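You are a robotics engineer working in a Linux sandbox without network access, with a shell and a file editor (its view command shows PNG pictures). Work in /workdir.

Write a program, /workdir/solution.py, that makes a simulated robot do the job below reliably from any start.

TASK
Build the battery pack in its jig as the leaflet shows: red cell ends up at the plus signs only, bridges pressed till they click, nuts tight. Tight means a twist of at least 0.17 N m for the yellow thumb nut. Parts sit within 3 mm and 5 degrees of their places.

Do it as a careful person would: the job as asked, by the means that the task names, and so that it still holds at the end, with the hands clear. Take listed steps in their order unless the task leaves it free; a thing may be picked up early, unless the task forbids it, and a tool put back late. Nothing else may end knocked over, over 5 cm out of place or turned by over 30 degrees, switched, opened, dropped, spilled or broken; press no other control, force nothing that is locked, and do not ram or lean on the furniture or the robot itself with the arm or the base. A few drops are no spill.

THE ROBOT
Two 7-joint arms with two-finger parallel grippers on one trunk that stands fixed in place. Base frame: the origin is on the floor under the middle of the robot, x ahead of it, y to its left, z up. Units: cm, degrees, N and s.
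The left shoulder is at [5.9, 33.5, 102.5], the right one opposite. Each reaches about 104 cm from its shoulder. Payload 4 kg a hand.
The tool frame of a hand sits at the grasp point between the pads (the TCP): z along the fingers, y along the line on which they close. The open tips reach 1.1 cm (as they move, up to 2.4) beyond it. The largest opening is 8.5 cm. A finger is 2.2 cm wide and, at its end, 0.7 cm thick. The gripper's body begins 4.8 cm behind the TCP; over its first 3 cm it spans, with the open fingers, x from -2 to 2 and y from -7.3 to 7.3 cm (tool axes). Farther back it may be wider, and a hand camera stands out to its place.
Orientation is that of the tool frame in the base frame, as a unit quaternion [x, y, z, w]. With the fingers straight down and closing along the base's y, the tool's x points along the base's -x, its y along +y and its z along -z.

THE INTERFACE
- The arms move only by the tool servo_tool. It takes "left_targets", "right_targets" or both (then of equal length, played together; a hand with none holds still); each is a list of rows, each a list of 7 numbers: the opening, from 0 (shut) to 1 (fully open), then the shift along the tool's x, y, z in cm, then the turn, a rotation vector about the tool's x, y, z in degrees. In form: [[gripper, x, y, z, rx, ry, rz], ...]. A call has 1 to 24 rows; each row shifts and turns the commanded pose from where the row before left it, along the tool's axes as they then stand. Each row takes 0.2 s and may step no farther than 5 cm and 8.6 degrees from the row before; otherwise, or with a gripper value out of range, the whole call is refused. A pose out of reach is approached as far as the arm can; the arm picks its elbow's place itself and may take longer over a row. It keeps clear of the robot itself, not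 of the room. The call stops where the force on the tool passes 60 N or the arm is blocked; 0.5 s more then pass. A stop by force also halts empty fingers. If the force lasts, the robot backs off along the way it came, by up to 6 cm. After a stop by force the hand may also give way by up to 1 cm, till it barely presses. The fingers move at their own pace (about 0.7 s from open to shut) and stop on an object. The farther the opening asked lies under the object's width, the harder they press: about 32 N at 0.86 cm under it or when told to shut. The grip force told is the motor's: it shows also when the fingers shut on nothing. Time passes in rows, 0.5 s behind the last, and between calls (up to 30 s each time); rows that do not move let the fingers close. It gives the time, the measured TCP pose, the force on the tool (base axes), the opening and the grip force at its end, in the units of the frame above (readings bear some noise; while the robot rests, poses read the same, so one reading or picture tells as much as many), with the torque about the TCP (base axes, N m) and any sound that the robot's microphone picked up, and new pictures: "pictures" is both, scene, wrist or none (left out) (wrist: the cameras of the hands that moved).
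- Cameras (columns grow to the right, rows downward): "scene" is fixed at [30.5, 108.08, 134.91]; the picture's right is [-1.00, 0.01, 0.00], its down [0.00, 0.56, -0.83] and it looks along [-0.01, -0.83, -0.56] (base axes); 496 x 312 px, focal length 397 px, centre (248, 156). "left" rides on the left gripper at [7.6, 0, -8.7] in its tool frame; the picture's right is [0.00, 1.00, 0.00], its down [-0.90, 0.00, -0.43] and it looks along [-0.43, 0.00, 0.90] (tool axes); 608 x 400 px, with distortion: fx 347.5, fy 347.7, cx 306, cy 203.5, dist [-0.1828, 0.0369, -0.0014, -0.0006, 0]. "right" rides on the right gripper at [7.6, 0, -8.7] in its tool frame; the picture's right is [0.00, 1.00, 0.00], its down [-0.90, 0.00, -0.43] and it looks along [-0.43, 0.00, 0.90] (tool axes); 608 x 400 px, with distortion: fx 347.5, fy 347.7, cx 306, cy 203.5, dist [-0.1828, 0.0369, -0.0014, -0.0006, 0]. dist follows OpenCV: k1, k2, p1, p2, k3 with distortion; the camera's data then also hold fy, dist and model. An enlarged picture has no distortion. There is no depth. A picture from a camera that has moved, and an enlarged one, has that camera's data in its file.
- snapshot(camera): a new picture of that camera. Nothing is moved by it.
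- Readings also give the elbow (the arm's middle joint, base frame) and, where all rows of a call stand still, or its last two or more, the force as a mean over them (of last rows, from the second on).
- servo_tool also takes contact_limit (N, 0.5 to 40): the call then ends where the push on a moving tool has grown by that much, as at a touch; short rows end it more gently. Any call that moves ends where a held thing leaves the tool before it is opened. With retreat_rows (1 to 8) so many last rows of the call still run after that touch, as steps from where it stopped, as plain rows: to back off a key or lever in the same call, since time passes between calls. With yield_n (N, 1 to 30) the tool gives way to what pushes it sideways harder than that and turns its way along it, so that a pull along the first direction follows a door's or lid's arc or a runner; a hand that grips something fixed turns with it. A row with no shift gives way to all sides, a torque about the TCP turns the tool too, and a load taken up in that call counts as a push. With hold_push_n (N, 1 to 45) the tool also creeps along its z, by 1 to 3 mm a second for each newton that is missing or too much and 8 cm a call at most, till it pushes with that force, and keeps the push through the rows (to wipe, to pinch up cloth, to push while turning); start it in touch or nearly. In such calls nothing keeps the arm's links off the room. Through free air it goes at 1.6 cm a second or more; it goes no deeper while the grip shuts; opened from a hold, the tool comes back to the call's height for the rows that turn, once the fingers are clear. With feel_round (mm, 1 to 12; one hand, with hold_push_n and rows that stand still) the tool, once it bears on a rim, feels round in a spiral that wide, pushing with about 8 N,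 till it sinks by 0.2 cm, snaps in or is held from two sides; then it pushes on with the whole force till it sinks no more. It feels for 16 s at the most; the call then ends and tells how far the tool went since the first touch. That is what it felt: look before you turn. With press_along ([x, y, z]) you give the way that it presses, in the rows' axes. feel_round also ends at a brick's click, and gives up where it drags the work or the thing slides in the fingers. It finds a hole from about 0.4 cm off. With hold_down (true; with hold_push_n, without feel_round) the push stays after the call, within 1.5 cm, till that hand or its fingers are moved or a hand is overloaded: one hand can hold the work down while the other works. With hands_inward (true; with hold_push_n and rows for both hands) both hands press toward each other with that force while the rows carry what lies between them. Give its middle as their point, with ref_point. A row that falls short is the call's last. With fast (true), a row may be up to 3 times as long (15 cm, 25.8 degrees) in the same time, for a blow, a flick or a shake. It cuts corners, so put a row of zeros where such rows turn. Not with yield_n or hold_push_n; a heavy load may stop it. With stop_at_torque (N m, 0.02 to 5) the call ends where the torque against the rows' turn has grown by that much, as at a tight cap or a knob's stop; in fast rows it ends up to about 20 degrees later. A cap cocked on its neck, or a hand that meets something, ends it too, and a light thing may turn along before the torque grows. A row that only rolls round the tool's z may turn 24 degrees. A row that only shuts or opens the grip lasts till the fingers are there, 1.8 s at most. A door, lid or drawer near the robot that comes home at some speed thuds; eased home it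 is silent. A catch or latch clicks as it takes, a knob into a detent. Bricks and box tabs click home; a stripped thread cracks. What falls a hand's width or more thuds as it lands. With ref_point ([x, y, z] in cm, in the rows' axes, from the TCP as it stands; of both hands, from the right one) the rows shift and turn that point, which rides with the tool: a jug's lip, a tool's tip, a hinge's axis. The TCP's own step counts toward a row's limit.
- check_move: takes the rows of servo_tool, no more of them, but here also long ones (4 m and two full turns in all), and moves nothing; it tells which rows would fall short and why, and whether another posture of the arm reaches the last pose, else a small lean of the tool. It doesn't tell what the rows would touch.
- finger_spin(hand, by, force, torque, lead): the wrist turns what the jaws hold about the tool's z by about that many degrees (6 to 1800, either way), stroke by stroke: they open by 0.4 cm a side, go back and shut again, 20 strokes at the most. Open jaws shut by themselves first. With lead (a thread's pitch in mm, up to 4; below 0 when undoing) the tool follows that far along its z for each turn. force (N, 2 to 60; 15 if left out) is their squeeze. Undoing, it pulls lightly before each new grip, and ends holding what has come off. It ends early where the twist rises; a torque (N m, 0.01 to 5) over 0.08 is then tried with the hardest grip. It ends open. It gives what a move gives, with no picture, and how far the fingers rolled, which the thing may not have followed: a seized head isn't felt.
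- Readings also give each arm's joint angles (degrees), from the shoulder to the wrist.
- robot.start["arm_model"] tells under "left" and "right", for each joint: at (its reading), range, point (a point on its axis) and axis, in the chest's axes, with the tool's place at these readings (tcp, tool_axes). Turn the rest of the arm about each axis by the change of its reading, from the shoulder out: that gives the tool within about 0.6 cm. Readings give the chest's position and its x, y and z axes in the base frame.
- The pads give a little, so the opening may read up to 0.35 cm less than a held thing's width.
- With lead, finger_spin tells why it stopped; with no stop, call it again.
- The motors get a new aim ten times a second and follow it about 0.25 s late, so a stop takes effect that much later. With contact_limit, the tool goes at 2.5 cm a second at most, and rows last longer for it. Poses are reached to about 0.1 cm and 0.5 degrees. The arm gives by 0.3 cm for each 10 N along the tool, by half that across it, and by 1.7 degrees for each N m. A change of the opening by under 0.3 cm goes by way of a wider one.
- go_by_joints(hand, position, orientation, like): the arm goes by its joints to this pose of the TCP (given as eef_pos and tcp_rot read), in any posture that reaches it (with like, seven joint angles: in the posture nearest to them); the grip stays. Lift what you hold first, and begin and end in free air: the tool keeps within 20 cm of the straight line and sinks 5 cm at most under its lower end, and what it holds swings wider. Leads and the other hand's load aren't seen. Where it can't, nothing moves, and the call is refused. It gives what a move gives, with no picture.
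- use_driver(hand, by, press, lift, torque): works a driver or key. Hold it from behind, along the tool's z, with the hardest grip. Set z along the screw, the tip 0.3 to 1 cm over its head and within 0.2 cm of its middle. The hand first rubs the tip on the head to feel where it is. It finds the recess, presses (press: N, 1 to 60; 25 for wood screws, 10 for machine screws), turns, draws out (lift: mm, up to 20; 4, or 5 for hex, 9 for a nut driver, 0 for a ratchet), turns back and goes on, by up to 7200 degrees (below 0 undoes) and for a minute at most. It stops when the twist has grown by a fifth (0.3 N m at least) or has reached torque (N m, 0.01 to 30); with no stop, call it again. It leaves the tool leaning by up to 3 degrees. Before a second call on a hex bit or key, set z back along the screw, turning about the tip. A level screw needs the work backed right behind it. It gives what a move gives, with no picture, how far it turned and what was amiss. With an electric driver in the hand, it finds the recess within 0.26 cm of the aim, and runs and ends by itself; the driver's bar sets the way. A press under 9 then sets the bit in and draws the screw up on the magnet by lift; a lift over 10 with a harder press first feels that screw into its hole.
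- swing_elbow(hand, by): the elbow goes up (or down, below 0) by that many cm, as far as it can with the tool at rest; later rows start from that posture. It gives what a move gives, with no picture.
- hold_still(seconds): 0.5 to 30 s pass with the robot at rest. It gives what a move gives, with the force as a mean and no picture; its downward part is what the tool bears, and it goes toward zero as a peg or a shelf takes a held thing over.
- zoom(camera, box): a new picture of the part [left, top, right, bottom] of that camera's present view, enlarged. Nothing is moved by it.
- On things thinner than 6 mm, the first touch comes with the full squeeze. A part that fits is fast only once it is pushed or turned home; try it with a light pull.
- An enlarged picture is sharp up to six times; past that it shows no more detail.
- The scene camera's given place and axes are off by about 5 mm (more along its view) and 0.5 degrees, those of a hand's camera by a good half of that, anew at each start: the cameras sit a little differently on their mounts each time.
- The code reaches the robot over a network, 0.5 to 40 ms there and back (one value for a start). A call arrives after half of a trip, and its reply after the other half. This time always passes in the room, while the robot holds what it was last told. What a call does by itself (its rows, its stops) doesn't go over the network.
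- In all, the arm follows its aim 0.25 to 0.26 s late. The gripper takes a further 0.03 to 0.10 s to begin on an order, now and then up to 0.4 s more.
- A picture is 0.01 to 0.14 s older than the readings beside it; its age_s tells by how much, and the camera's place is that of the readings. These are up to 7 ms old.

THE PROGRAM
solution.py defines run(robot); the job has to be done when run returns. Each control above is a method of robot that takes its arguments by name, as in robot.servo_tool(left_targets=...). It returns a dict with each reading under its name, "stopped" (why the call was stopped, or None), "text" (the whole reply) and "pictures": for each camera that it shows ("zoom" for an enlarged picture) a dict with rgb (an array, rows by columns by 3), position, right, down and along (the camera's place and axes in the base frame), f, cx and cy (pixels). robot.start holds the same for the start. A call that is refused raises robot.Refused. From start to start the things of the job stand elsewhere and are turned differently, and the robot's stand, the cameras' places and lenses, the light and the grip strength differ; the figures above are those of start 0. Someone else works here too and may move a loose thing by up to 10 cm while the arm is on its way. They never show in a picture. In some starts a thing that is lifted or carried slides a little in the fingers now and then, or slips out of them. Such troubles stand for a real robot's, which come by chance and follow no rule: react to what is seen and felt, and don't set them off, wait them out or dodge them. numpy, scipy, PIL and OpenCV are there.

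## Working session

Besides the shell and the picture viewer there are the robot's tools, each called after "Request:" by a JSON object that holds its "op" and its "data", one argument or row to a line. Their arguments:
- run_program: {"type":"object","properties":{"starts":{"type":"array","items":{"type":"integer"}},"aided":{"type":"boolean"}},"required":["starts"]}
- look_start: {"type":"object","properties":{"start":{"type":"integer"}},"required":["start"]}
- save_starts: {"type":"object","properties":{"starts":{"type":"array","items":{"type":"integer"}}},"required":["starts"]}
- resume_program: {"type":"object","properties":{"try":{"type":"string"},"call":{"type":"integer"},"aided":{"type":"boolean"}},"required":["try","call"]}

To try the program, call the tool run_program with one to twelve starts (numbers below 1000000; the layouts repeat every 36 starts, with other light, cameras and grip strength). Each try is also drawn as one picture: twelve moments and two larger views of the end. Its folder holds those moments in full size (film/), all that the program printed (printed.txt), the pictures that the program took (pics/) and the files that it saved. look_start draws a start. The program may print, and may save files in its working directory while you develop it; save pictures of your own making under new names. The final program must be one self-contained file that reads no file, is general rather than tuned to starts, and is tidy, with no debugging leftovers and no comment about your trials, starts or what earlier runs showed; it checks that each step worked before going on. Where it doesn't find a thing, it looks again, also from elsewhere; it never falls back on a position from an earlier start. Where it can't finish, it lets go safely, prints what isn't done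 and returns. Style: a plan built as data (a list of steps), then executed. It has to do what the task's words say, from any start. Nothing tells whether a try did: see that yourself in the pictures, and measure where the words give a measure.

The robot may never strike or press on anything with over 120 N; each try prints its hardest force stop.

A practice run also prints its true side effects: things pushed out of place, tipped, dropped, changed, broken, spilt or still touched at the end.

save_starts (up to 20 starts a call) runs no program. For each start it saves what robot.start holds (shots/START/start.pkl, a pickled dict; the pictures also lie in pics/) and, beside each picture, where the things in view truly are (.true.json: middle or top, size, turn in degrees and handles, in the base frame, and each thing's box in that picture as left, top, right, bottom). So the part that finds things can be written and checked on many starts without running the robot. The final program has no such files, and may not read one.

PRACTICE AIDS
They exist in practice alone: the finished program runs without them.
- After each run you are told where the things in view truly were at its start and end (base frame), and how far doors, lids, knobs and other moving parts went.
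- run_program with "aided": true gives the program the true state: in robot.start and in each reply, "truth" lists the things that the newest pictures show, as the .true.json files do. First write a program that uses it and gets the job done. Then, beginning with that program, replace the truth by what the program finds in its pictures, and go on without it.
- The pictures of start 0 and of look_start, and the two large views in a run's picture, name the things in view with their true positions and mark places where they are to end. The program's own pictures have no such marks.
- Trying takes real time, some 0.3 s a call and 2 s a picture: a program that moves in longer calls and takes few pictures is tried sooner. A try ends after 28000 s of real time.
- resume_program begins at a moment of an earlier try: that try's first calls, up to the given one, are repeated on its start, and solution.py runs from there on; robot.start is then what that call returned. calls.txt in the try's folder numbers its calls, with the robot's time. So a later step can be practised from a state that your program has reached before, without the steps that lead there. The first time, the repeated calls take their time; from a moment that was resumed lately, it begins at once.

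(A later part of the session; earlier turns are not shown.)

View /workdir/m.png

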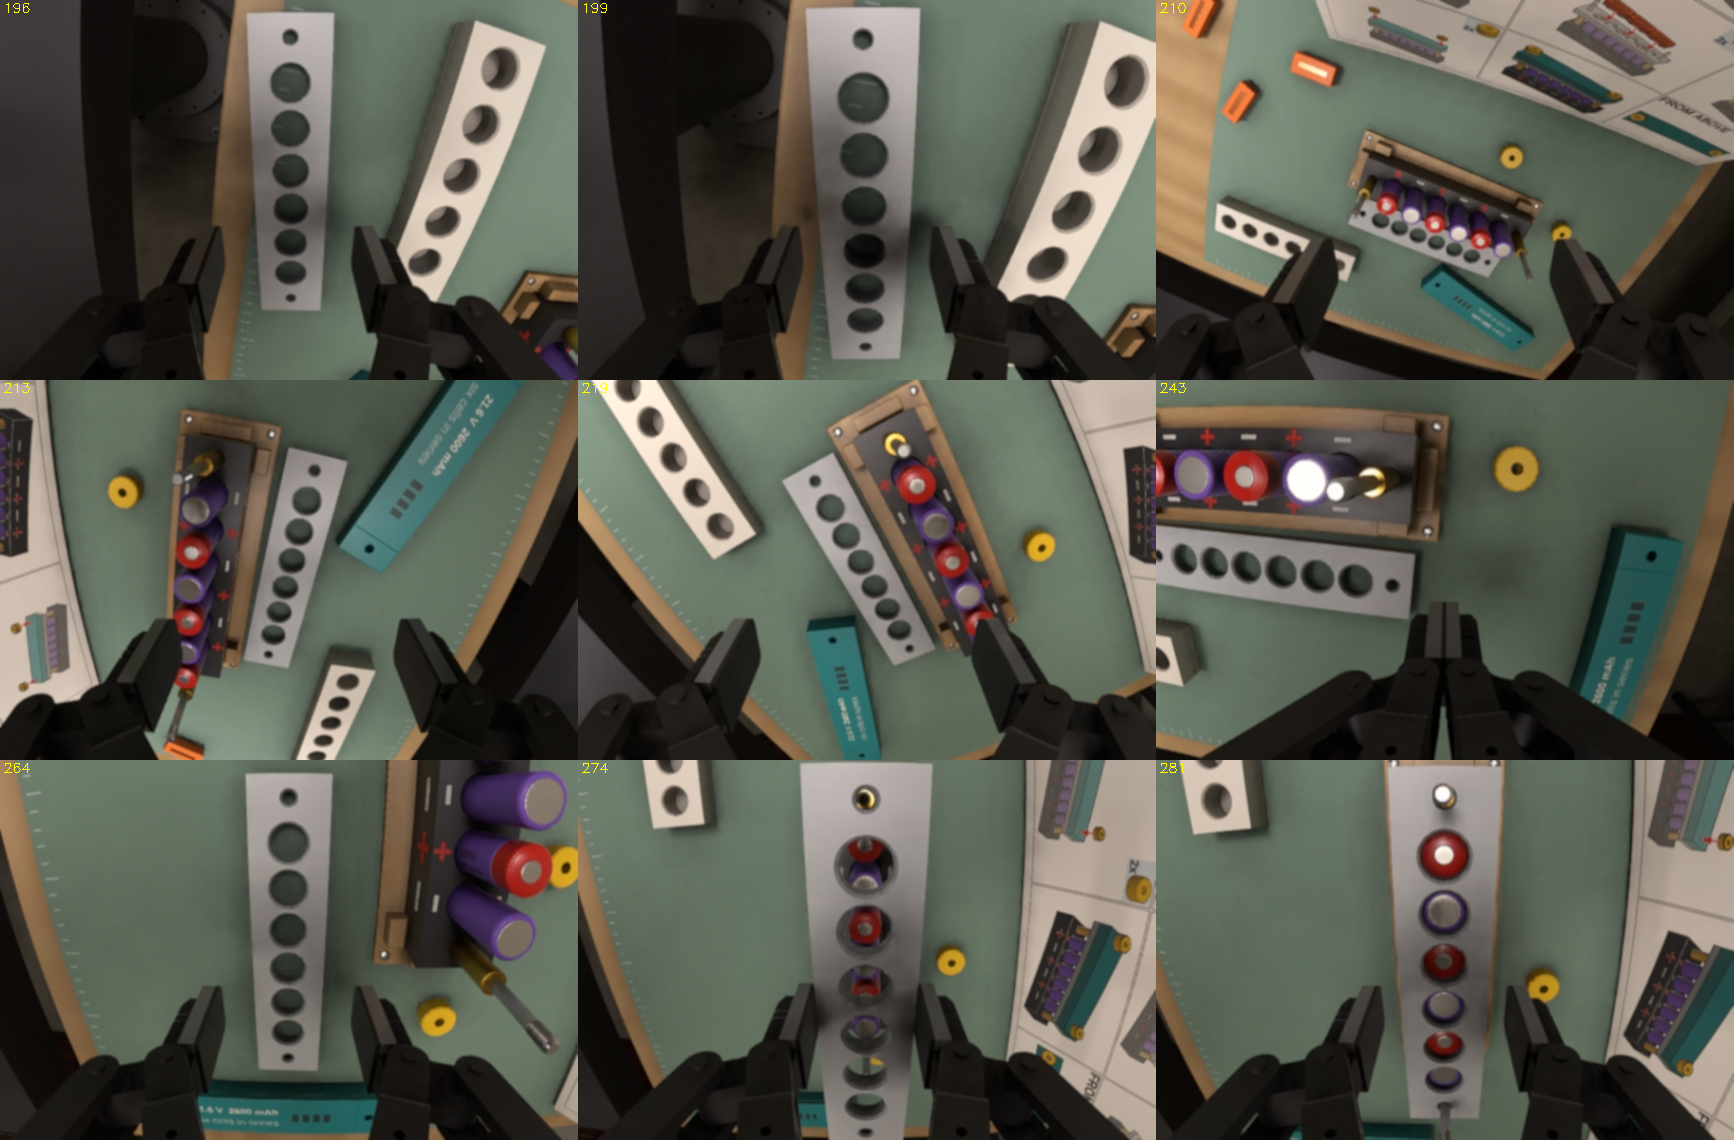

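```bash
cd /workdir && ls && ls runs | tail -30
```

```text
build.sh
dev
layouts.png
m.png
m2.png
pics
reach.py
runs
sheet.py
sheet_left.png
sheet_scene.png
shots
solution.py
src
start0
summ.py
summ2.py
t.py
037_start157
038_start169
039_start157
040_start145
040_start150
040_start153
040_start158
040_start160
040_start163
040_start167
040_start173
040_start185
040_start188
040_start193
040_start205
041_start163
042_start144
043_start160
044_start218
044_start223
044_start226
044_start227
044_start228
044_start231
044_start233
044_start234
044_start236
044_start237
044_start238
044_start240
```

```bash
cd /workdir && wc -l src/*.py && cat src/15_parts.py && cat src/43_stray.py
```

```text
    13 src/00_head.py
   123 src/10_math.py
    92 src/15_parts.py
   114 src/20_view.py
   220 src/30_arm.py
    58 src/32_hand.py
   106 src/40_fit.py
   122 src/41_spot.py
    72 src/42_base.py
    72 src/43_stray.py
   191 src/50_bench.py
   246 src/60_choose.py
   204 src/70_looking.py
   242 src/80_building.py
    88 src/85_nuts.py
    56 src/90_plan.py
  2019 total

# ---------------------------------------------------------------- the things, as measured

PITCH = 2.3
POCKETS = PITCH * (np.arange(6) - 2.5)
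POSTS = np.array([-7.9, 7.9])
RACK_HOLES = 2.8 * (np.arange(6) - 2.5)
PLUS = np.arange(6) % 2 == 0
SIGN_Y, SIGN_Z = 1.55, 3.65
POST_TIP, SLEEVE_TOP, RACK_FLOOR, MAT_THICKNESS = 10.9, 7.0, 0.4, 0.2


def circle(radius, z, x=0.0, count=24):
    """Points on a level circle, each with its outward direction."""
    out = np.array([bearing(360 * (i + 0.5) / count) for i in range(count)])
    return np.hstack([out * radius + (x, 0, z), out])


def rectangle(length, width, z, step=0.4):
    """Points on a level rectangle, each with its outward direction."""
    def spread(size):
        count = max(round(size / step), 2)
        return (np.arange(count) + 0.5) * size / count - size / 2
    return np.array([(x, s * width / 2, z, 0, s, 0) for s in (-1, 1) for x in spread(length)]
                    + [(s * length / 2, y, z, s, 0, 0) for s in (-1, 1) for y in spread(width)])


def grid(*axes):
    return np.array(list(itertools.product(*map(np.atleast_1d, axes))), float)


@dataclass(eq=False)
class Shape:
    """A kind of thing. Its axes sit in its middle, z up as it stands; a cell's z points to its red end."""
    name: str
    size: tuple
    colours: tuple
    count: int = 1
    round: bool = False
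    body: tuple = None       # the heights between which its outline holds
    marks: tuple = ()        # holes and prints on its end faces
    grip_z: float = 0.0      # how far down the pads come
    side: tuple = None       # the turn that lays it on its side or stands it on end

    def extent(self, turn):
        """Its size along the table's axes when it is turned so."""
        return np.abs(turn[:3, :3]) @ self.size

    def rim(self, z, step=0.4):
        length, width, _ = self.size
        return circle(width / 2, z, count=round(7 / step)) if self.round else rectangle(length, width, z, step)

    @cached_property
    def spins(self):
        """The turns about its z that leave it looking the same."""
        return [flat(0, 0, 0, yaw) for yaw in (range(0, 360, 15) if self.round else (0, 180))]

    @cached_property
    def corners(self):
        """Points whose hull is its outline from any side."""
        x, y, _ = np.array(self.size) / 2
        low, high = self.body
        body = [circle(y, z)[:, :3] if self.round else grid((-x, x), (-y, y), z) for z in (low, high)]
        return np.vstack(body + [mark[::2, :3] for mark in self.marks if not low <= mark[0, 2] <= high])

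    @cached_property
    def surface(self):
        length, width, height = self.size
        step = 0.45 if length < 9 else 0.7
        top = grid(np.arange(step - length / 2, length / 2 - step / 2, step), (-width / 5, width / 5), height / 2)
        levels = np.linspace(-height / 2, height / 2, math.ceil(height / step) + 1)
        return np.vstack([top, *(self.rim(z, step)[:, :3] for z in levels)])


def holes(radius, z, places):
    return tuple(circle(radius, z, x) for x in places)


CELL = Shape("cell", (1.78, 1.78, 6.5), ("purple", "red"), 6, True, (-3.21, 3.15),
             (circle(0.37, 3.25), circle(0.69, -3.25)), 1.2, (0, 90, 0))
SPACER = Shape("spacer", (18.0, 4.0, 1.0), ("pale",), 1, False, (-0.5, 0.5),
               holes(0.96, 0.5, POCKETS) + holes(0.34, 0.5, POSTS), -0.25, (0, 90, 0))
BRIDGE = Shape("bridge", (4.25, 1.94, 1.5), ("orange",), 3, False, (-0.34, 0.63),
               (rectangle(3.0, 0.56, 0.75, 0.3), *holes(0.72, -0.65, (-1.15, 1.15))), -0.1, (90, 0, 0))
HOOD = Shape("hood", (17.94, 3.97, 1.8), ("teal",), 1, False, (-0.87, 0.9),
             (*holes(0.31, 0.9, POSTS), *holes(0.48, -0.87, POSTS), rectangle(14.0, 2.35, -0.87)), -0.45, (0, 90, 0))
NUT = Shape("nut", (2.21, 2.21, 1.4), ("yellow",), 2, True, (-0.34, 0.7),
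            (circle(0.3, 0.7), circle(0.3, -0.7), circle(0.7, -0.7)), -0.35, (0, 90, 0))
RACK = Shape("rack", (17.4, 4.0, 2.0), ("pale",), 1, False, (-1.0, 1.0), holes(1.02, 1.0, RACK_HOLES))
BASE = Shape("base", (18.0, 4.0, SIGN_Z), ("dark",))
BOARD = Shape("leaflet's board", (42.0, 29.7, 0.1), ("pale",), 1, False, (-0.05, 0.05))
JIG = Shape("jig", (21.0, 6.6, 2.2), ("wood",))

# ---------------------------------------------------------------- measuring a thing that lies anyhow

COMPASS = np.array([bearing(angle)[:2] for angle in range(0, 360, 15)])
ANY_TURN = Rotation.random(1500, 0).as_matrix()


class Patch:
    """A patch of a thing's colours in a picture: how far it reaches each way, and how sure that is."""

    def __init__(self, view, pixels):
        self.view, self.middle = view, pixels.mean(0)
        reach = pixels @ COMPASS.T
        beyond = pixels[reach.argmax(0)] + 4 * COMPASS
        self.reach = reach.max(0) + 0.5
        self.cut = ~view.shows(beyond)
        self.bare = view.sample(np.float32(view.mask(TABLE)), beyond) > 0.5

    def misses(self, points):
        """The centimetres by which the outline of the points lies outside the patch; less where it may be covered."""
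        out = (self.view.project(points) @ COMPASS.T).max(-2) - self.reach
        return out * np.where(out < 0, 1.0, np.where(self.cut, 0.0, 0.3 + 0.7 * self.bare)) / self.view.scale(
            points.reshape(-1, 3)[0])


def patches(view, shape, level):
    """The patches that are big enough to be a good part of such a thing."""
    mask = cv2.morphologyEx(np.uint8(view.mask(shape.colours) & ~view.hidden), cv2.MORPH_OPEN, np.ones((3, 3)))
    count, labels = cv2.connectedComponents(cv2.dilate(mask, np.ones((3, 3))))
    for label in range(1, count):
        own = (labels == label) & (mask > 0)
        patch = Patch(view, np.argwhere(own)[:, ::-1])
        area = own.sum() / view.scale(view.ground(patch.middle, level + 1)[0]) ** 2
        if 0.2 < area / (max(shape.size) * sorted(shape.size)[1]) < 4 and (own & view.mask(shape.colours[:1])).any():
            yield patch


def crossing(views, pixels):
    """The point nearest to the rays of these pixels."""
    rays = [unit(view.ground(pixel, 0.0)[0] - view.eye) for view, pixel in zip(views, pixels)]
    across = [np.eye(3) - np.outer(ray, ray) for ray in rays]
    return np.linalg.solve(sum(across), sum(A @ view.eye for A, view in zip(across, views)))


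def fit_anyhow(shape, seen):
    """The pose that fits a thing's patches in several pictures, first by outline, then by edges, and its merit."""
    def misses(points):
        return np.concatenate([patch.misses(points) for patch in seen], -1)

    def moved(x):
        return pose(middle + x[:3], rot(x[3:] * 100 / max(shape.size)) @ start)

    def merit(T, edges):
        red = [patch.view.test(apply(T, ring(0.6, 3.0)), ("red",))[1].mean() for patch in seen if shape is CELL]
        outline = np.minimum(np.abs(misses(apply(T, shape.corners))), 0.3).mean()
        detail = np.mean([len(visible_edges(shape, apply(inverse(T), view.eye))[0]) for view in views])
        return edges - outline + (0.3 * (np.mean(red) - 1) if red else 0.15 * math.log(detail / 100))

    views, guesses = [patch.view for patch in seen], []
    middle = crossing(views, [patch.middle for patch in seen])
    rough = np.abs(misses(shape.corners @ ANY_TURN.transpose(0, 2, 1) + middle)).mean(1)
    over = pose(UP * sum(shape.body), END_OVER_END)
    for start in ANY_TURN[rough.argsort()[:12]]:
        T = moved(least_squares(lambda x: np.append(misses(apply(moved(x), shape.corners)), 0.01 * x), np.zeros(6),
                                loss="soft_l1", f_scale=0.06, max_nfev=30).x)
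        for guess in (T, T @ over, squared(T), squared(T @ over)):
            if all(np.abs((old @ spin - guess)[:3]).max() > 0.15 for old in guesses for spin in shape.spins):
                guesses.append(guess)
    fits = [fit_edges(views, shape, guess, (0.5, 0.5, 0.5, 20, 20, 20)) for guess in guesses]
    T, edges = max(fits, key=lambda fit: merit(*fit))
    T = T @ over if shape is SPACER and T[2, 2] < 0 else T
    return T @ flat(0, 0, 0, shape.round * heading(-T[2, :3])), merit(T, edges)
```

```bash
cd /workdir && cat src/40_fit.py src/50_bench.py
```

```text
# ---------------------------------------------------------------- measuring a thing by its edges

PROFILE_STEP = 0.5


def visible_edges(shape, eye):
    """Points on the edges that show from an eye in the shape's own axes, and each edge's direction."""
    found = []
    for z, face_shows in zip(shape.body, (eye[2] < shape.body[0], eye[2] > shape.body[1])):
        rim = shape.rim(z, 0.25 if shape.size[0] < 9 else 0.5)
        side_shows = ((eye - rim[:, :3]) * rim[:, 3:]).sum(1) > 0
        found.append(rim[face_shows ^ side_shows if shape is CELL else face_shows | side_shows])
    found += [mark for mark in shape.marks if (eye[2] - mark[0, 2]) * mark[0, 2] > 0]
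    found = np.vstack(found)
    points, directions = found[:, :3], np.cross(UP, found[:, 3:])
    radius, away = shape.size[0] / 2, np.hypot(*eye[:2])
    if shape.round and away > 2 * radius:
        heights = np.arange(shape.body[0] + 0.3, shape.body[1] - 0.2, 0.35)
        flanks = [radius * bearing(heading(eye) + s * math.degrees(math.acos(radius / away))) + UP * z
                  for s in (-1, 1) for z in heights]
        points, directions = np.vstack([points, flanks]), np.vstack([directions, [UP] * len(flanks)])
    return points, directions


def edge_profiles(view, pixels, normals, reach):
    """How strongly the colour changes along each normal: for choosing an edge, and for placing it."""
    steps = np.arange(-reach - 1, reach + 2) * PROFILE_STEP
    colours = view.sample(view.even, pixels[:, None] + steps[:, None] * normals[:, None])
    logs = np.log(colours + 0.08)
    change = logs[:, 2:] - logs[:, :-2]
    strength = np.linalg.norm(change - 0.6 * change.mean(-1, keepdims=True), axis=-1)
    return strength / (strength + 0.06), np.linalg.norm(colours[:, 2:] - colours[:, :-2], axis=-1)


def best_on_grid(strength, slopes, spread):
    """The move within the spread that lays the most edges onto changes of colour."""
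    pixels_moved = np.percentile(np.abs(slopes), 90, axis=0) * spread
    counts = np.clip(np.rint(pixels_moved / 1.2), 0, 9).astype(int)
    moves = grid(*(np.arange(-n, n + 1) * s / max(n, 1) for n, s in zip(counts, spread)))
    slack = 1 + 2 * round(np.max(pixels_moved / np.maximum(counts, 1)) * 0.5 / PROFILE_STEP - 0.5)
    strength = cv2.dilate(strength, np.ones((1, max(slack, 1)), np.uint8))
    last = strength.shape[1] - 1
    index = np.clip(np.rint(moves @ slopes.T / PROFILE_STEP) + last // 2, 0, last).astype(int)
    scores = strength[np.arange(len(slopes)), index].mean(1) - 0.01 * ((moves / spread) ** 2).sum(1)
    return moves[scores.argmax()]


def edge_offsets(strength, sharpness, doubt):
    """Pixels from each point to its edge, and how much that edge counts."""
    steps = (np.arange(strength.shape[1]) - strength.shape[1] // 2) * PROFILE_STEP
    peaks = (sharpness[:, 1:-1] >= sharpness[:, :-2]) & (sharpness[:, 1:-1] > sharpness[:, 2:])
    merit = peaks * strength[:, 1:-1] ** 2 * np.exp(-0.5 * (steps[1:-1] / doubt) ** 2)
    rows, at = np.arange(len(merit)), merit.argmax(1) + 1
    before, peak, after = (sharpness[rows, at + i] for i in (-1, 0, 1))
    between = np.clip(0.5 * (after - before) / np.maximum(2 * peak - before - after, 1e-6), -0.5, 0.5)
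    return steps[at] + between * PROFILE_STEP, (merit.max(1) > 0) * np.clip(strength[rows, at] * 3 - 0.6, 0, 1)


def edges_in(view, shape, T, nudged, floor):
    """The pixels and normals of the edges that show at a pose, and how far they move toward each nudged pose."""
    points, directions = visible_edges(shape, apply(inverse(T), view.eye))
    shown = view.shows(view.project(apply(T, points))) & (apply(T, points)[:, 2] > floor)
    points, directions = points[shown], directions[shown]
    pixels = view.project(apply(T, points))
    normals = unit(view.project(apply(T, points + 0.01 * directions)) - pixels)[:, ::-1] * (1, -1)
    return pixels, normals, np.array([((view.project(apply(N, points)) - pixels) * normals).sum(1) for N in nudged]).T


def fit_edges(views, shape, guess, spread, frame=None, floor=-math.inf):
    """The pose near a guess that fits the pictures, and the share of its edges that are found there.

    The spread tells how far it may shift and turn along each axis of the frame. Nothing shows below the floor.
    """
    frame = pose(guess[:3, 3]) if frame is None else frame
    free = np.flatnonzero(spread)
    spread = np.array(spread, float)[free]

    def moved(x):
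        full = np.zeros(6)
        full[free] = x
        return frame @ pose(full[:3], rot(full[3:])) @ inverse(frame) @ guess

    def profiles(reach):
        found = [edge_profiles(view, *edges[:2], reach) for view, edges in zip(views, shown) if len(edges[0])]
        return [np.vstack(kind) for kind in zip(*found)]

    x = np.zeros(len(free))
    for doubt in (None if len(free) < 5 else 4.0, 3.0, 2.0, 1.5, 1.2):
        shown = [edges_in(view, shape, moved(x), [moved(x + step) for step in 0.01 * np.eye(len(x))], floor)
                 for view in views]
        slopes = np.vstack([edges[2] for edges in shown]) / 0.01
        if len(slopes) < 12:
            return guess, 0.0
        if doubt is None:
            reach = math.ceil(min((np.abs(slopes) @ spread).max(), 80) / PROFILE_STEP)
            x = best_on_grid(profiles(reach)[0], slopes, spread)
            continue
        offsets, trust = edge_offsets(*profiles(round(5 * doubt)), doubt)
        step, prior = np.zeros(len(x)), np.diag(4 / spread ** 2)
        for _ in range(4):
            weights = trust / (1 + ((offsets - slopes @ step) / (0.45 * doubt)) ** 2)
            step = np.linalg.solve(slopes.T * weights @ slopes + prior, slopes.T * weights @ offsets - prior @ x)
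        x = x + step
    near = max(1.2, 0.06 * views[0].scale(guess[:3, 3]))
    return moved(x), float(np.mean(trust * (np.abs(offsets - slopes @ step) < near)))

# ---------------------------------------------------------------- what is where on the bench

WORK_RADIUS = 52.0
MAP_SIZE = 130, 180
MAP = grid(np.arange(MAP_SIZE[0]), np.arange(MAP_SIZE[1]) - 90, 0)
LEAFLET_SURFACE = np.vstack([board(np.linspace(-21, 21, 29), np.linspace(0, 29.7, 30)),
                             grid((-21, 21), np.arange(20), 0.1),
                             *(grid(np.linspace(-21, 21, 15), 14.85 + 4.45 * s, 26.5 * (1 - s))
                               for s in np.linspace(0, 1, 10))])
POST_SURFACE = np.vstack([circle(0.5 if z < SLEEVE_TOP else 0.3, z, x, 8)[:, :3]
                          for x in POSTS for z in np.arange(POST_TIP, SIGN_Z, -0.4)])


@dataclass(eq=False)
class Part:
    """A thing and its pose; sharpness is the pixels to a centimetre at which that was measured."""
    shape: Shape
    pose: np.ndarray
    sharpness: float = 0.0

    @property
    def place(self):
        return self.pose[:3, 3]

    def surface(self):
        return apply(self.pose, self.shape.surface)

    def update(self, seen):
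        self.pose = min((seen.pose @ spin for spin in self.shape.spins), key=lambda T: turn_between(T, self.pose))
        self.sharpness = seen.sharpness

    def in_view(self, view):
        return view.shows(view.project(self.surface())).mean()

    def overlaps(self, other):
        inner = apply(inverse(self.pose), other.place + 0.6 * (other.surface() - other.place))
        return (np.abs(inner) < np.array(self.shape.size) / 2).all(1).any()

    def gap_to(self, other):
        return np.linalg.norm(self.surface()[:, None] - other.surface(), axis=2).min()

    def stands_on(self, point, margin=0.0):
        """Whether the point lies over or under this upright thing."""
        return (np.abs(apply(inverse(self.pose), point)[:2]) < np.array(self.shape.size[:2]) / 2 + margin).all()


class Bench:
    """The base, the leaflet, the loose parts and the fitted ones, as last seen."""

    def __init__(self, base):
        self.base = base
        self.leaflet = None
        self.loose, self.fitted = [], []
        self.mat_seen = np.zeros(len(MAP), bool)

    @property
    def level(self):
        return self.base[2, 3]

    def all_of(self, shape):
        return [part for part in self.loose if part.shape is shape]

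    def lacks(self, shape):
        return shape.count - sum(part.shape is shape for part in self.loose + self.fitted)

    def askew(self, part):
        """Whether it lies in some other way than standing on the table or in the rack."""
        return abs(part.pose[2, 2]) < 0.995 or part.place[2] - part.shape.size[2] / 2 > self.level + RACK_FLOOR + 0.3

    def on_mat(self, points):
        index = np.rint(points[:, :2] - MAP[0, :2]).astype(int)
        return self.mat_seen.reshape(MAP_SIZE)[tuple(index.clip(0, np.array(MAP_SIZE) - 1).T)].all()

    def jig(self):
        return Part(JIG, self.base @ pose(UP * JIG.size[2] / 2))

    def obstacles(self, but=None):
        """Points on everything that a hand must keep off."""
        parts = [self.jig(), Part(BASE, self.base @ pose(UP * SIGN_Z / 2)), *self.loose, *self.fitted]
        points = [apply(self.base, POST_SURFACE), *(part.surface() for part in parts if part is not but)]
        return np.vstack(points if self.leaflet is None else [*points, apply(self.leaflet, LEAFLET_SURFACE)])

    def find_leaflet(self, views):
        if self.leaflet is None:
            steps = np.arange(-36, 37, LEAFLET_REST.step)
            found = spot(views, LEAFLET_REST, self.base[:3, 3] + grid(steps, steps, 0), 0.25)
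            self.leaflet = found[0][1] if found else None
        if self.leaflet is not None:
            steps = np.arange(-3, 3.1, 0.4)
            found = spot(views, LEAFLET_REST, self.leaflet[:3, 3] + grid(steps, steps, 0), 0.25,
                         heading(self.leaflet[:3, 0]) + np.arange(-5, 5.1, 1.0))
            self.leaflet = found[0][1] if found else self.leaflet

    def measure_leaflet(self, views):
        if self.leaflet is not None:
            T, edges = fit_edges(views, BOARD, self.leaflet @ BOARD_ON_LEAFLET, (2, 2, 0, 0, 0, 4), self.leaflet)
            self.leaflet = T @ inverse(BOARD_ON_LEAFLET) if edges > 0.6 else self.leaflet

    def measure(self, view, shape, guess, slack):
        """The part near a guess, fitted to its edges, and the share of them that is found."""
        under = flat(*guess[:2, 3], self.level, heading(guess[:3, 0]))
        round_it = apply(under, border(*np.add(shape.size[:2], 1), 0, 0.5))
        wood, mat = (view.test(round_it, (colour,))[1].sum() for colour in ("wood", "mat"))
        racked = shape is CELL and upright(guess) and any(rack.stands_on(guess[:3, 3]) for rack in self.all_of(RACK))
        foot = self.level + (RACK_FLOOR if racked else -MAT_THICKNESS * (wood > 4 * mat + 3))
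        level = squared(guess)
        drop = level[2, 3] - shape.extent(level)[2] / 2 - foot
        if abs(drop) < 0.45 and turn_between(level, guess) < 5:
            guess = shifted(level, -UP * drop)
        floor = self.level + RACK.size[2] + 0.3 if racked else -math.inf
        turn = 0.0 if shape.round and abs(guess[2, 2]) > 0.995 else math.degrees(2 * slack / max(shape.size))
        T, edges = fit_edges([view], shape, guess, (slack, slack, 0, 0, 0, turn), floor=floor)
        return Part(shape, T, view.scale(T[:3, 3]) * edges * Part(shape, T).in_view(view)), edges

    def sightings(self, view, shapes):
        """The loose parts of these shapes in a picture; no two of them claim the same pixels."""
        def mistaken(new):
            own = view.cover(new.surface()) & view.mask(new.shape.colours)
            return (own & fitted).sum() > 0.3 * own.sum()

        def credit(new, edges):
            """It takes a clear picture to show that a part has another face up than was thought."""
            thought = next((part.pose[2, 2] for part in self.all_of(new.shape) if part.overlaps(new)), 1.0)
            return 1.0 if new.shape is CELL or abs(new.pose[2, 2] - thought) < 0.5 else 0.93 * (edges > 0.8)

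        fitted = np.any([view.hidden] + [view.cover(part.surface(), 1)
                                         for part in self.fitted if part.shape in shapes], 0)
        candidates = [(1.0, *self.measure(view, part.shape, part.pose, max(0.4, 3 / part.sharpness)))
                      for part in self.loose if part.shape in shapes and part.in_view(view) > 0.4]
        for rest in (rest for rest in RESTS if rest.shape in shapes):
            places = likely_places(view, rest, self.level, self.base[:3, 3], WORK_RADIUS)
            for score, spotted in spot([view], rest, places)[:3 * rest.shape.count]:
                part, edges = self.measure(view, rest.shape, spotted @ pose(UP * rest.height, rest.turn), 0.6)
                if (edges > 0.65 and part.in_view(view) > 0.93 and not self.jig().stands_on(part.place)
                        and not mistaken(part)):
                    candidates.append((0.8 + 0.2 * score, part, edges))
        candidates += [(weight, *self.measure(view, part.shape, part.pose @ pose(turn=END_OVER_END), 0.6))
                       for weight, part, _ in candidates if part.shape in (BRIDGE, HOOD, NUT) and not self.askew(part)]
        candidates = [(weight * edges * credit(part, edges), part, edges) for weight, part, edges in candidates]
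        found, claimed = [], np.zeros_like(view.hidden)
        for merit, part, edges in sorted(candidates, key=lambda candidate: -candidate[0]):
            covered = view.cover(part.surface()) & ~view.hidden
            if merit and edges > 0.52 and claimed[covered].mean() < 0.6 and (
                    edges > 0.7 or view.mask(part.shape.colours)[covered].mean() > 0.25):
                found.append(part)
                claimed |= covered
        return found

    def vanished(self, view, part):
        """Whether the picture shows the bare table where the part should be."""
        inner = part.place + 0.7 * (part.surface() - part.place)
        (seen, bare), (_, own) = view.test(inner, TABLE), view.test(inner, part.shape.colours)
        return view.scale(part.place) > 6 and seen.mean() > 0.6 and (bare.sum() - 3 * own.sum()) > 0.65 * seen.sum()

    def hide_leaflet(self, view):
        """Leave the leaflet's drawings out of a picture, but not the parts that stand before them."""
        if self.leaflet is not None:
            covered = view.cover(apply(self.leaflet, LEAFLET_SURFACE))
            for part in self.loose:
                if (apply(inverse(self.leaflet), (view.eye, part.place)) @ BOARD_ON_LEAFLET[:3, 2] > 0).all():
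                    covered &= ~view.cover(part.surface(), 2)
            view.hidden |= covered

    def unexplained(self, view, shape):
        """The patches of a shape's colours that no known thing accounts for."""
        self.hide_leaflet(view)
        for part in self.loose + self.fitted:
            if part.shape.colours == shape.colours:
                view.hidden |= view.cover(part.surface(), 2)
        return list(patches(view, shape, self.level))

    def observe(self, view):
        """Bring the loose parts up to date with a picture. Gives those that it shows."""
        self.hide_leaflet(view)
        self.mat_seen |= view.test(MAP + UP * self.level, ("mat",))[1]
        shown = []
        for alike in ((RACK, SPACER), (HOOD,), (CELL,), (BRIDGE,), (NUT,)):
            wanted = [shape for shape in alike if sum(part.shape is shape for part in self.fitted) < shape.count]
            for new in self.sightings(view, wanted):
                rivals = [part for part in self.loose if part.shape in alike and part not in shown
                          and new.overlaps(part)]
                known = next((part for part in rivals if part.shape is new.shape), None)
                if known is None:
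                    self.loose.append(new)
                elif new.sharpness > 0.8 * known.sharpness or gap_xy(known.place, new.place) > 6 / new.sharpness:
                    known.update(new)
                self.loose = [part for part in self.loose if part is known or part not in rivals]
                shown.append(known or new)
        self.loose = [part for part in self.loose if part in shown or not self.vanished(view, part)]
        return shown
```

```bash
cd /workdir && cat src/80_building.py src/90_plan.py
```

```text
# ---------------------------------------------------------------- taking and fitting parts

ATTEMPTS, HOME_WITHIN = 10, 0.28


def pad_depth(shape, T):
    """How far the tool must back off for its tips to be clear of a part that it holds from above."""
    return (shape.size[2] / 2 - shape.grip_z) / max(-T[2, 2], 0.6) + 1.0


def pad_frame(tool):
    """Axes between the pads: y along the line on which they close, z up."""
    return flat(*apply(tool, (0, 0, 1.5)), heading(tool[:3, 1]) - 90)


class Builder(Looker):
    """Carries out the steps of the plan, checking each."""

    def __init__(self, robot):
        super().__init__(robot)
        self.chooser = self.way = None
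        self.leaflet_slid = False

    def prepare(self):
        self.survey()
        self.chooser = Chooser(self.bench, self.arms)

    def stock(self, step, near):
        """Find any missing parts for a step. Gives them in the order of choice: fallen, right way up, upside down."""
        for _ in range(self.bench.lacks(step.shape)):
            self.hunt(step.shape, near)
        parts = self.bench.all_of(step.shape)
        if not parts:
            raise Trouble(f"no {step.shape.name} is to be found")
        fallen = [part for part in parts if self.bench.askew(part)]
        ready = [part for part in parts if part not in fallen and (part.pose[2, 2] > 0) == step.red_up]
        return [choice for choice in (fallen, ready) if choice] or [parts]

    def follow_part(self, way):
        """Look at the part again and move the grip with it; false if it is gone or no longer fit to take so."""
        before = way.part.pose
        if way.part not in self.look(way.arm):
            self.bench.loose = [part for part in self.bench.loose if part is not way.part]
            self.chooser.shunned.append((way.arm, way.take))
            return False
        way.take = way.part.pose @ inverse(before) @ way.take
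        effort = self.chooser.effort(way.arm, Room(self.bench, way.part), way.take, way.gap, 2.5, slack=0.4)
        still_there = gap_xy(before[:3, 3], way.part.place) < 1.5 and turn_between(before, way.part.pose) < 20
        return still_there and effort < math.inf

    def shove(self, way):
        """Make the stroke of a shove and draw back. Gives the share of the stroke that was made."""
        arm = way.arm
        self.chooser.shunned.append((arm, way.take))
        if not arm.slide(way.take, 0.5, contact_limit=4)["stopped"]:
            arm.slide(shifted(way.take, way.shift), 0.5, contact_limit=6)
        share = (arm.tool - way.take)[:3, 3] @ way.shift / (way.shift @ way.shift)
        arm.slide(shifted(arm.aim, -STAND_OFF * unit(way.shift)))
        arm.slide(backed_off(arm.aim, 5), 1.0)
        return max(share, 0.0)

    def slide_leaflet(self, parts):
        """Slide the leaflet back if it bars the way to these parts, but only once: it must stay near its place."""
        bench = self.bench
        if bench.leaflet is None or self.leaflet_slid:
            return False
        way = cheapest(self.chooser.leaflet_shove(parts, end) for end in (1, -1))
        if way:
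            self.travel(way.arm, backed_off(way.take, 6), way.gap)
            share = self.shove(way)
            bench.leaflet, self.leaflet_slid = between(bench.leaflet, way.goal, share), share > 0.15
            bench.measure_leaflet(list(itertools.islice(self.tour(way.take[:3, 3]), 2)))
        return bool(way)

    def approach(self, step):
        """Bring an open hand just over a part for this step. Gives the transfer or shove that is to follow."""
        way = None
        for _ in range(8):
            stock, seat = self.stock(step, way and way.part.place), step.seat(self.bench.base)
            way = next(filter(None, (self.chooser.transfer(parts, seat) for parts in stock)), None)
            if not way and self.slide_leaflet(stock[0]):
                continue
            if not way:
                self.bench.loose.remove(stock[0][0])
                self.hunt(step.shape, stock[0][0].place)
                raise Trouble(f"no hand can get at the {step.shape.name}")
            arm, depth = way.arm, pad_depth(way.part.shape, way.take)
            self.chooser.shunned.append((arm, way.take))
            hover = self.raised(arm, Room(self.bench), backed_off(way.take, depth + 4), way.gap, 5.0)
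            self.travel(arm, hover, way.gap)
            self.chooser.shunned.pop()
            if self.follow_part(way):
                if arm.slide(backed_off(way.take, depth), contact_limit=6)["stopped"]:
                    raise Trouble(f"the hand met something on its way to the {way.part.shape.name}")
                if self.follow_part(way):
                    return way
        raise Trouble(f"the {step.shape.name} is never where it was seen")

    def take(self, way):
        arm, part = way.arm, way.part
        self.chooser.shunned.append((arm, way.take))
        arm.slide(backed_off(way.take, pad_depth(part.shape, way.take) - 0.6), 0.4)
        arm.slide(way.take, 0.4, contact_limit=4)
        if np.linalg.norm((arm.tool - way.take)[:3, 3]) > 0.45:
            raise Trouble(f"the fingers can't get round the {part.shape.name}")
        arm.grip(0)
        if not -0.5 < arm.gap - way.width < 0.6:
            arm.grip(way.gap)
            raise Trouble(f"the fingers missed the {part.shape.name}")
        self.chooser.shunned.pop()
        self.bench.loose.remove(part)
        miss = (inverse(arm.tool) @ way.take)[:3, 3]
        arm.load = Part(part.shape, pose(miss * (1, 0, 1)) @ inverse(way.grip))
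        arm.follow(line(arm.aim, shifted(arm.aim, UP * 2.5), 1.0))

    def check_grip(self, arm):
        """See whether the load has slid down or turned in the fingers."""
        views, shape, T, pads = [self.picture(arm)], arm.load.shape, arm.tool @ arm.load.pose, pad_frame(arm.tool)
        stayed = fit_edges(views, shape, T, (0, 0.15, 0.4, 0, 0, 0), pads)
        sunk = fit_edges(views, shape, shifted(T, -UP * 0.8), (0, 0.15, 1.3, 0, 0, 0), pads)
        slid, edges = max(stayed, sunk, key=lambda fit: fit[1])
        turned_too, more = fit_edges(views, shape, slid, (0.4, 0.15, 0.4, 0, 12, 0), pads)
        if edges < 0.62 and more > edges + 0.15:
            arm.hold(turned_too)
        elif edges > 0.4 and abs(slid[2, 3] - T[2, 3]) > (0.5 if shape is NUT else 0.25):
            arm.hold(slid)

    def click_in(self, arm):
        """Press a bridge till it clicks, rocking it toward the end that does not bear yet. True if it clicks."""
        aim = arm.aim
        for rows in (6, 4, 4, 4, 4):
            if "heard: snap" in arm.follow([aim] * rows, hold_push_n=15, press_along=list(-aim[2, :3]))["text"]:
                return True
            bridge = arm.tool @ arm.load.pose
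            twist = arm.read("torque") + np.cross((arm.tool - bridge)[:3, 3] / 100, arm.read("ft_force"))
            aim = turned(arm.aim, bridge[:3, 1] * np.clip(8 * twist @ bridge[:3, 1], -1.5, 1.5), bridge[:3, 3])
        return False

    def put(self, way, seat):
        """Carry the load to its seat and guide it home. Gives the pose that it was meant to have."""
        arm, shape = way.arm, way.part.shape
        goal = self.chooser.put(Room(self.bench), way, seat)[1]

        def tool_at(height):
            return shifted(goal, UP * height) @ inverse(arm.load.pose)

        def height():
            return (arm.tool @ arm.load.pose - goal)[2, 3]

        self.travel(arm, arm.within_reach(tool_at(seat.depth + 2.0)))
        for _ in range(3):
            self.check_grip(arm)
            arm.slide(tool_at(seat.depth + 0.8), 0.5, contact_limit=4)
            arm.slide(tool_at(seat.depth + 0.3), 0.3, contact_limit=4)
            heard = arm.slide(tool_at(-1.6), 0.25, contact_limit=4)["text"]
            if not seat.on_pack:
                return goal
            if height() > HOME_WITHIN and "heard: snap" not in heard:
                down = list(-arm.aim[2, :3])
                heard += arm.follow([arm.aim] * 3, hold_push_n=8, feel_round=3, press_along=down)["text"]
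            if shape is BRIDGE:
                home = "heard: snap" in heard or height() < 0.6 and self.click_in(arm)
            else:
                home = (-0.4 if shape is NUT else -math.inf) < height() < HOME_WITHIN
            if home:
                return goal
            arm.slide(tool_at(seat.depth + 1.0), 0.7)
        raise Trouble(f"the {shape.name} won't go home")

    def let_go(self, arm, shape):
        arm.load = None
        arm.grip(arm.gap + RELEASE_BY + 0.15)
        arm.slide(backed_off(arm.tool, pad_depth(shape, arm.tool)), 1.0)

    def shows_seated(self, view, step):
        """Whether the picture shows the part at its seat, the right way up."""
        shape, T = step.shape, step.seat(self.bench.base).pose
        length, width, height = shape.size
        T, edges = fit_edges([view], shape, T, (0.3, 0.3, 0.6 if shape is NUT else 0.3, 0, 0, 0),
                             floor=self.bench.level + SIGN_Z + 0.3)
        face = ring(0.33 * width, 0) if shape.round else border(length - 0.5, width - 0.7, 0, 0.5)
        seen, coloured = view.test(apply(T, face) + UP * height / 2, shape.colours[-1:])
        return edges > 0.68 and seen.mean() > 0.4 and (coloured.sum() > 0.15 * seen.sum()) == step.red_up

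    def seated(self, step, *views):
        """Whether the part is seen at its seat, in these pictures or else from other sides."""
        views = itertools.chain(views, self.views_round(step.seat(self.bench.base).pose[:3, 3]))
        return any(self.shows_seated(view, step) for view in views)

    def fit(self, step):
        """Bring a part to its seat, by way of resting places if need be, and see that it stays there."""
        for _ in range(6):
            self.way = way = self.approach(step)
            if isinstance(way, Shove):
                way.part.update(Part(step.shape, between(way.part.pose, way.goal, self.shove(way)), 3.0))
                continue
            self.take(way)
            goal = self.put(way, step.seat(way.arm.base) if way.seat.on_pack else way.seat)
            self.let_go(way.arm, way.part.shape)
            if way.seat.on_pack:
                self.bench.fitted.append(Part(step.shape, goal))
                if not self.seated(step, self.picture(way.arm)):
                    self.bench.fitted.pop()
                    raise Dropped(step.shape, goal[:3, 3], "did not stay in its place")
                return
            self.bench.loose.append(Part(way.part.shape, goal, 5.0))
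        raise Trouble(f"the {step.shape.name} can't be brought to the pack")

    def set_aside(self, way):
        """Put the load down on a free place, or else back where it was."""
        room, shape = Room(self.bench), way.part.shape
        rests = itertools.islice(self.chooser.rests_for(room, way.part, resting(shape, way.seat.pose)), 600)
        ways = (replace(way, cost=self.chooser.put(room, way, rest)[0], seat=rest) for rest in rests)
        best = cheapest(itertools.islice((way for way in ways if way.cost < math.inf), 40))
        goal = self.put(way, best.seat if best else Seat(way.take @ inverse(way.grip), RACK.size[2]))
        self.let_go(way.arm, shape)
        self.bench.loose.append(Part(shape, goal, 5.0))

    def recover(self, trouble):
        """Get the hands empty and into free air, and look for whatever has fallen."""
        for arm in self.arms:
            if arm.load:
                arm.slide(shifted(arm.aim, UP * 2.5), 1.0)
            elif arm.aim[2, 3] < TABLE_GUESS + 20:
                arm.grip(min(max(arm.gap, arm.opening) + RELEASE_BY * (arm.opening < arm.gap), MAX_GAP))
                arm.slide(arm.within_reach(shifted(backed_off(arm.aim, 3), UP * 3)), 2.0)
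            if isinstance(trouble, FellShort) and trouble.arm is arm:
                if self.chooser:
                    self.chooser.shunned.append((arm, trouble.goal))
                arm.unwind()
            if arm.load:
                self.set_aside(self.way)
        if isinstance(trouble, Dropped):
            self.robot.hold_still(seconds=2)
            self.hunt(trouble.shape, trouble.place)

    def withdraw(self):
        """Let go of everything and take both hands away."""
        self.recover(None)
        for arm in self.arms if self.bench else ():
            self.travel(arm, arm.park)

# ---------------------------------------------------------------- the plan, as the leaflet gives it

@dataclass
class Step:
    """One thing to do with a part: where along the base, how high its foot ends, and from what height it is guided."""
    words: str
    action: object
    shape: Shape
    x: float
    foot: float
    entry: float
    red_up: bool = True

    def seat(self, base):
        turn = np.eye(3) if self.red_up else END_OVER_END
        return Seat(base @ pose((self.x, 0, self.foot + self.shape.size[2] / 2), turn), self.entry - self.foot, True)


PLAN = [
    *(Step(f"cell, red end up, at plus sign {n}", Fitter.fit, CELL, x, 1.1, SIGN_Z)
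      for n, x in enumerate(POCKETS[PLUS], 1)),
    *(Step(f"cell, red end down, at minus sign {n}", Fitter.fit, CELL, x, 1.1, SIGN_Z, red_up=False)
      for n, x in enumerate(POCKETS[~PLUS], 1)),
    Step("spacer over the cells", Fitter.fit, SPACER, 0.0, SLEEVE_TOP, POST_TIP),
    *(Step(f"bridge {n} clicked in", Fitter.fit, BRIDGE, x, 7.65, 8.4)
      for n, x in enumerate(POCKETS.reshape(3, 2).mean(1), 1)),
    Step("hood over the bridges", Fitter.fit, HOOD, 0.0, 8.0, POST_TIP),
    *(Step(f"thumb nut {n} on and tight", Fitter.screw_down, NUT, x, NUT_HOME, POST_TIP)
      for n, x in enumerate(POSTS, 1)),
]


def persist(fitter, action, *arguments):
    """Do something; after each trouble, set things straight and try again. True once it is done."""
    trouble = None
    for _ in range(ATTEMPTS):
        try:
            if trouble:
                fitter.recover(trouble)
            action(fitter, *arguments)
            return True
        except (Trouble, fitter.robot.Refused) as error:
            trouble = error
            print(f"Trouble: {trouble}.")
    return False


def run(robot):
    fitter = Fitter(robot)
    left = list(PLAN)
    if persist(fitter, Fitter.prepare):
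        while left and persist(fitter, left[0].action, left[0]):
            left.pop(0)
    persist(fitter, Fitter.withdraw)
    print("Not done: " + "; ".join(step.words for step in left) + "." if left else "The pack is built.")
```

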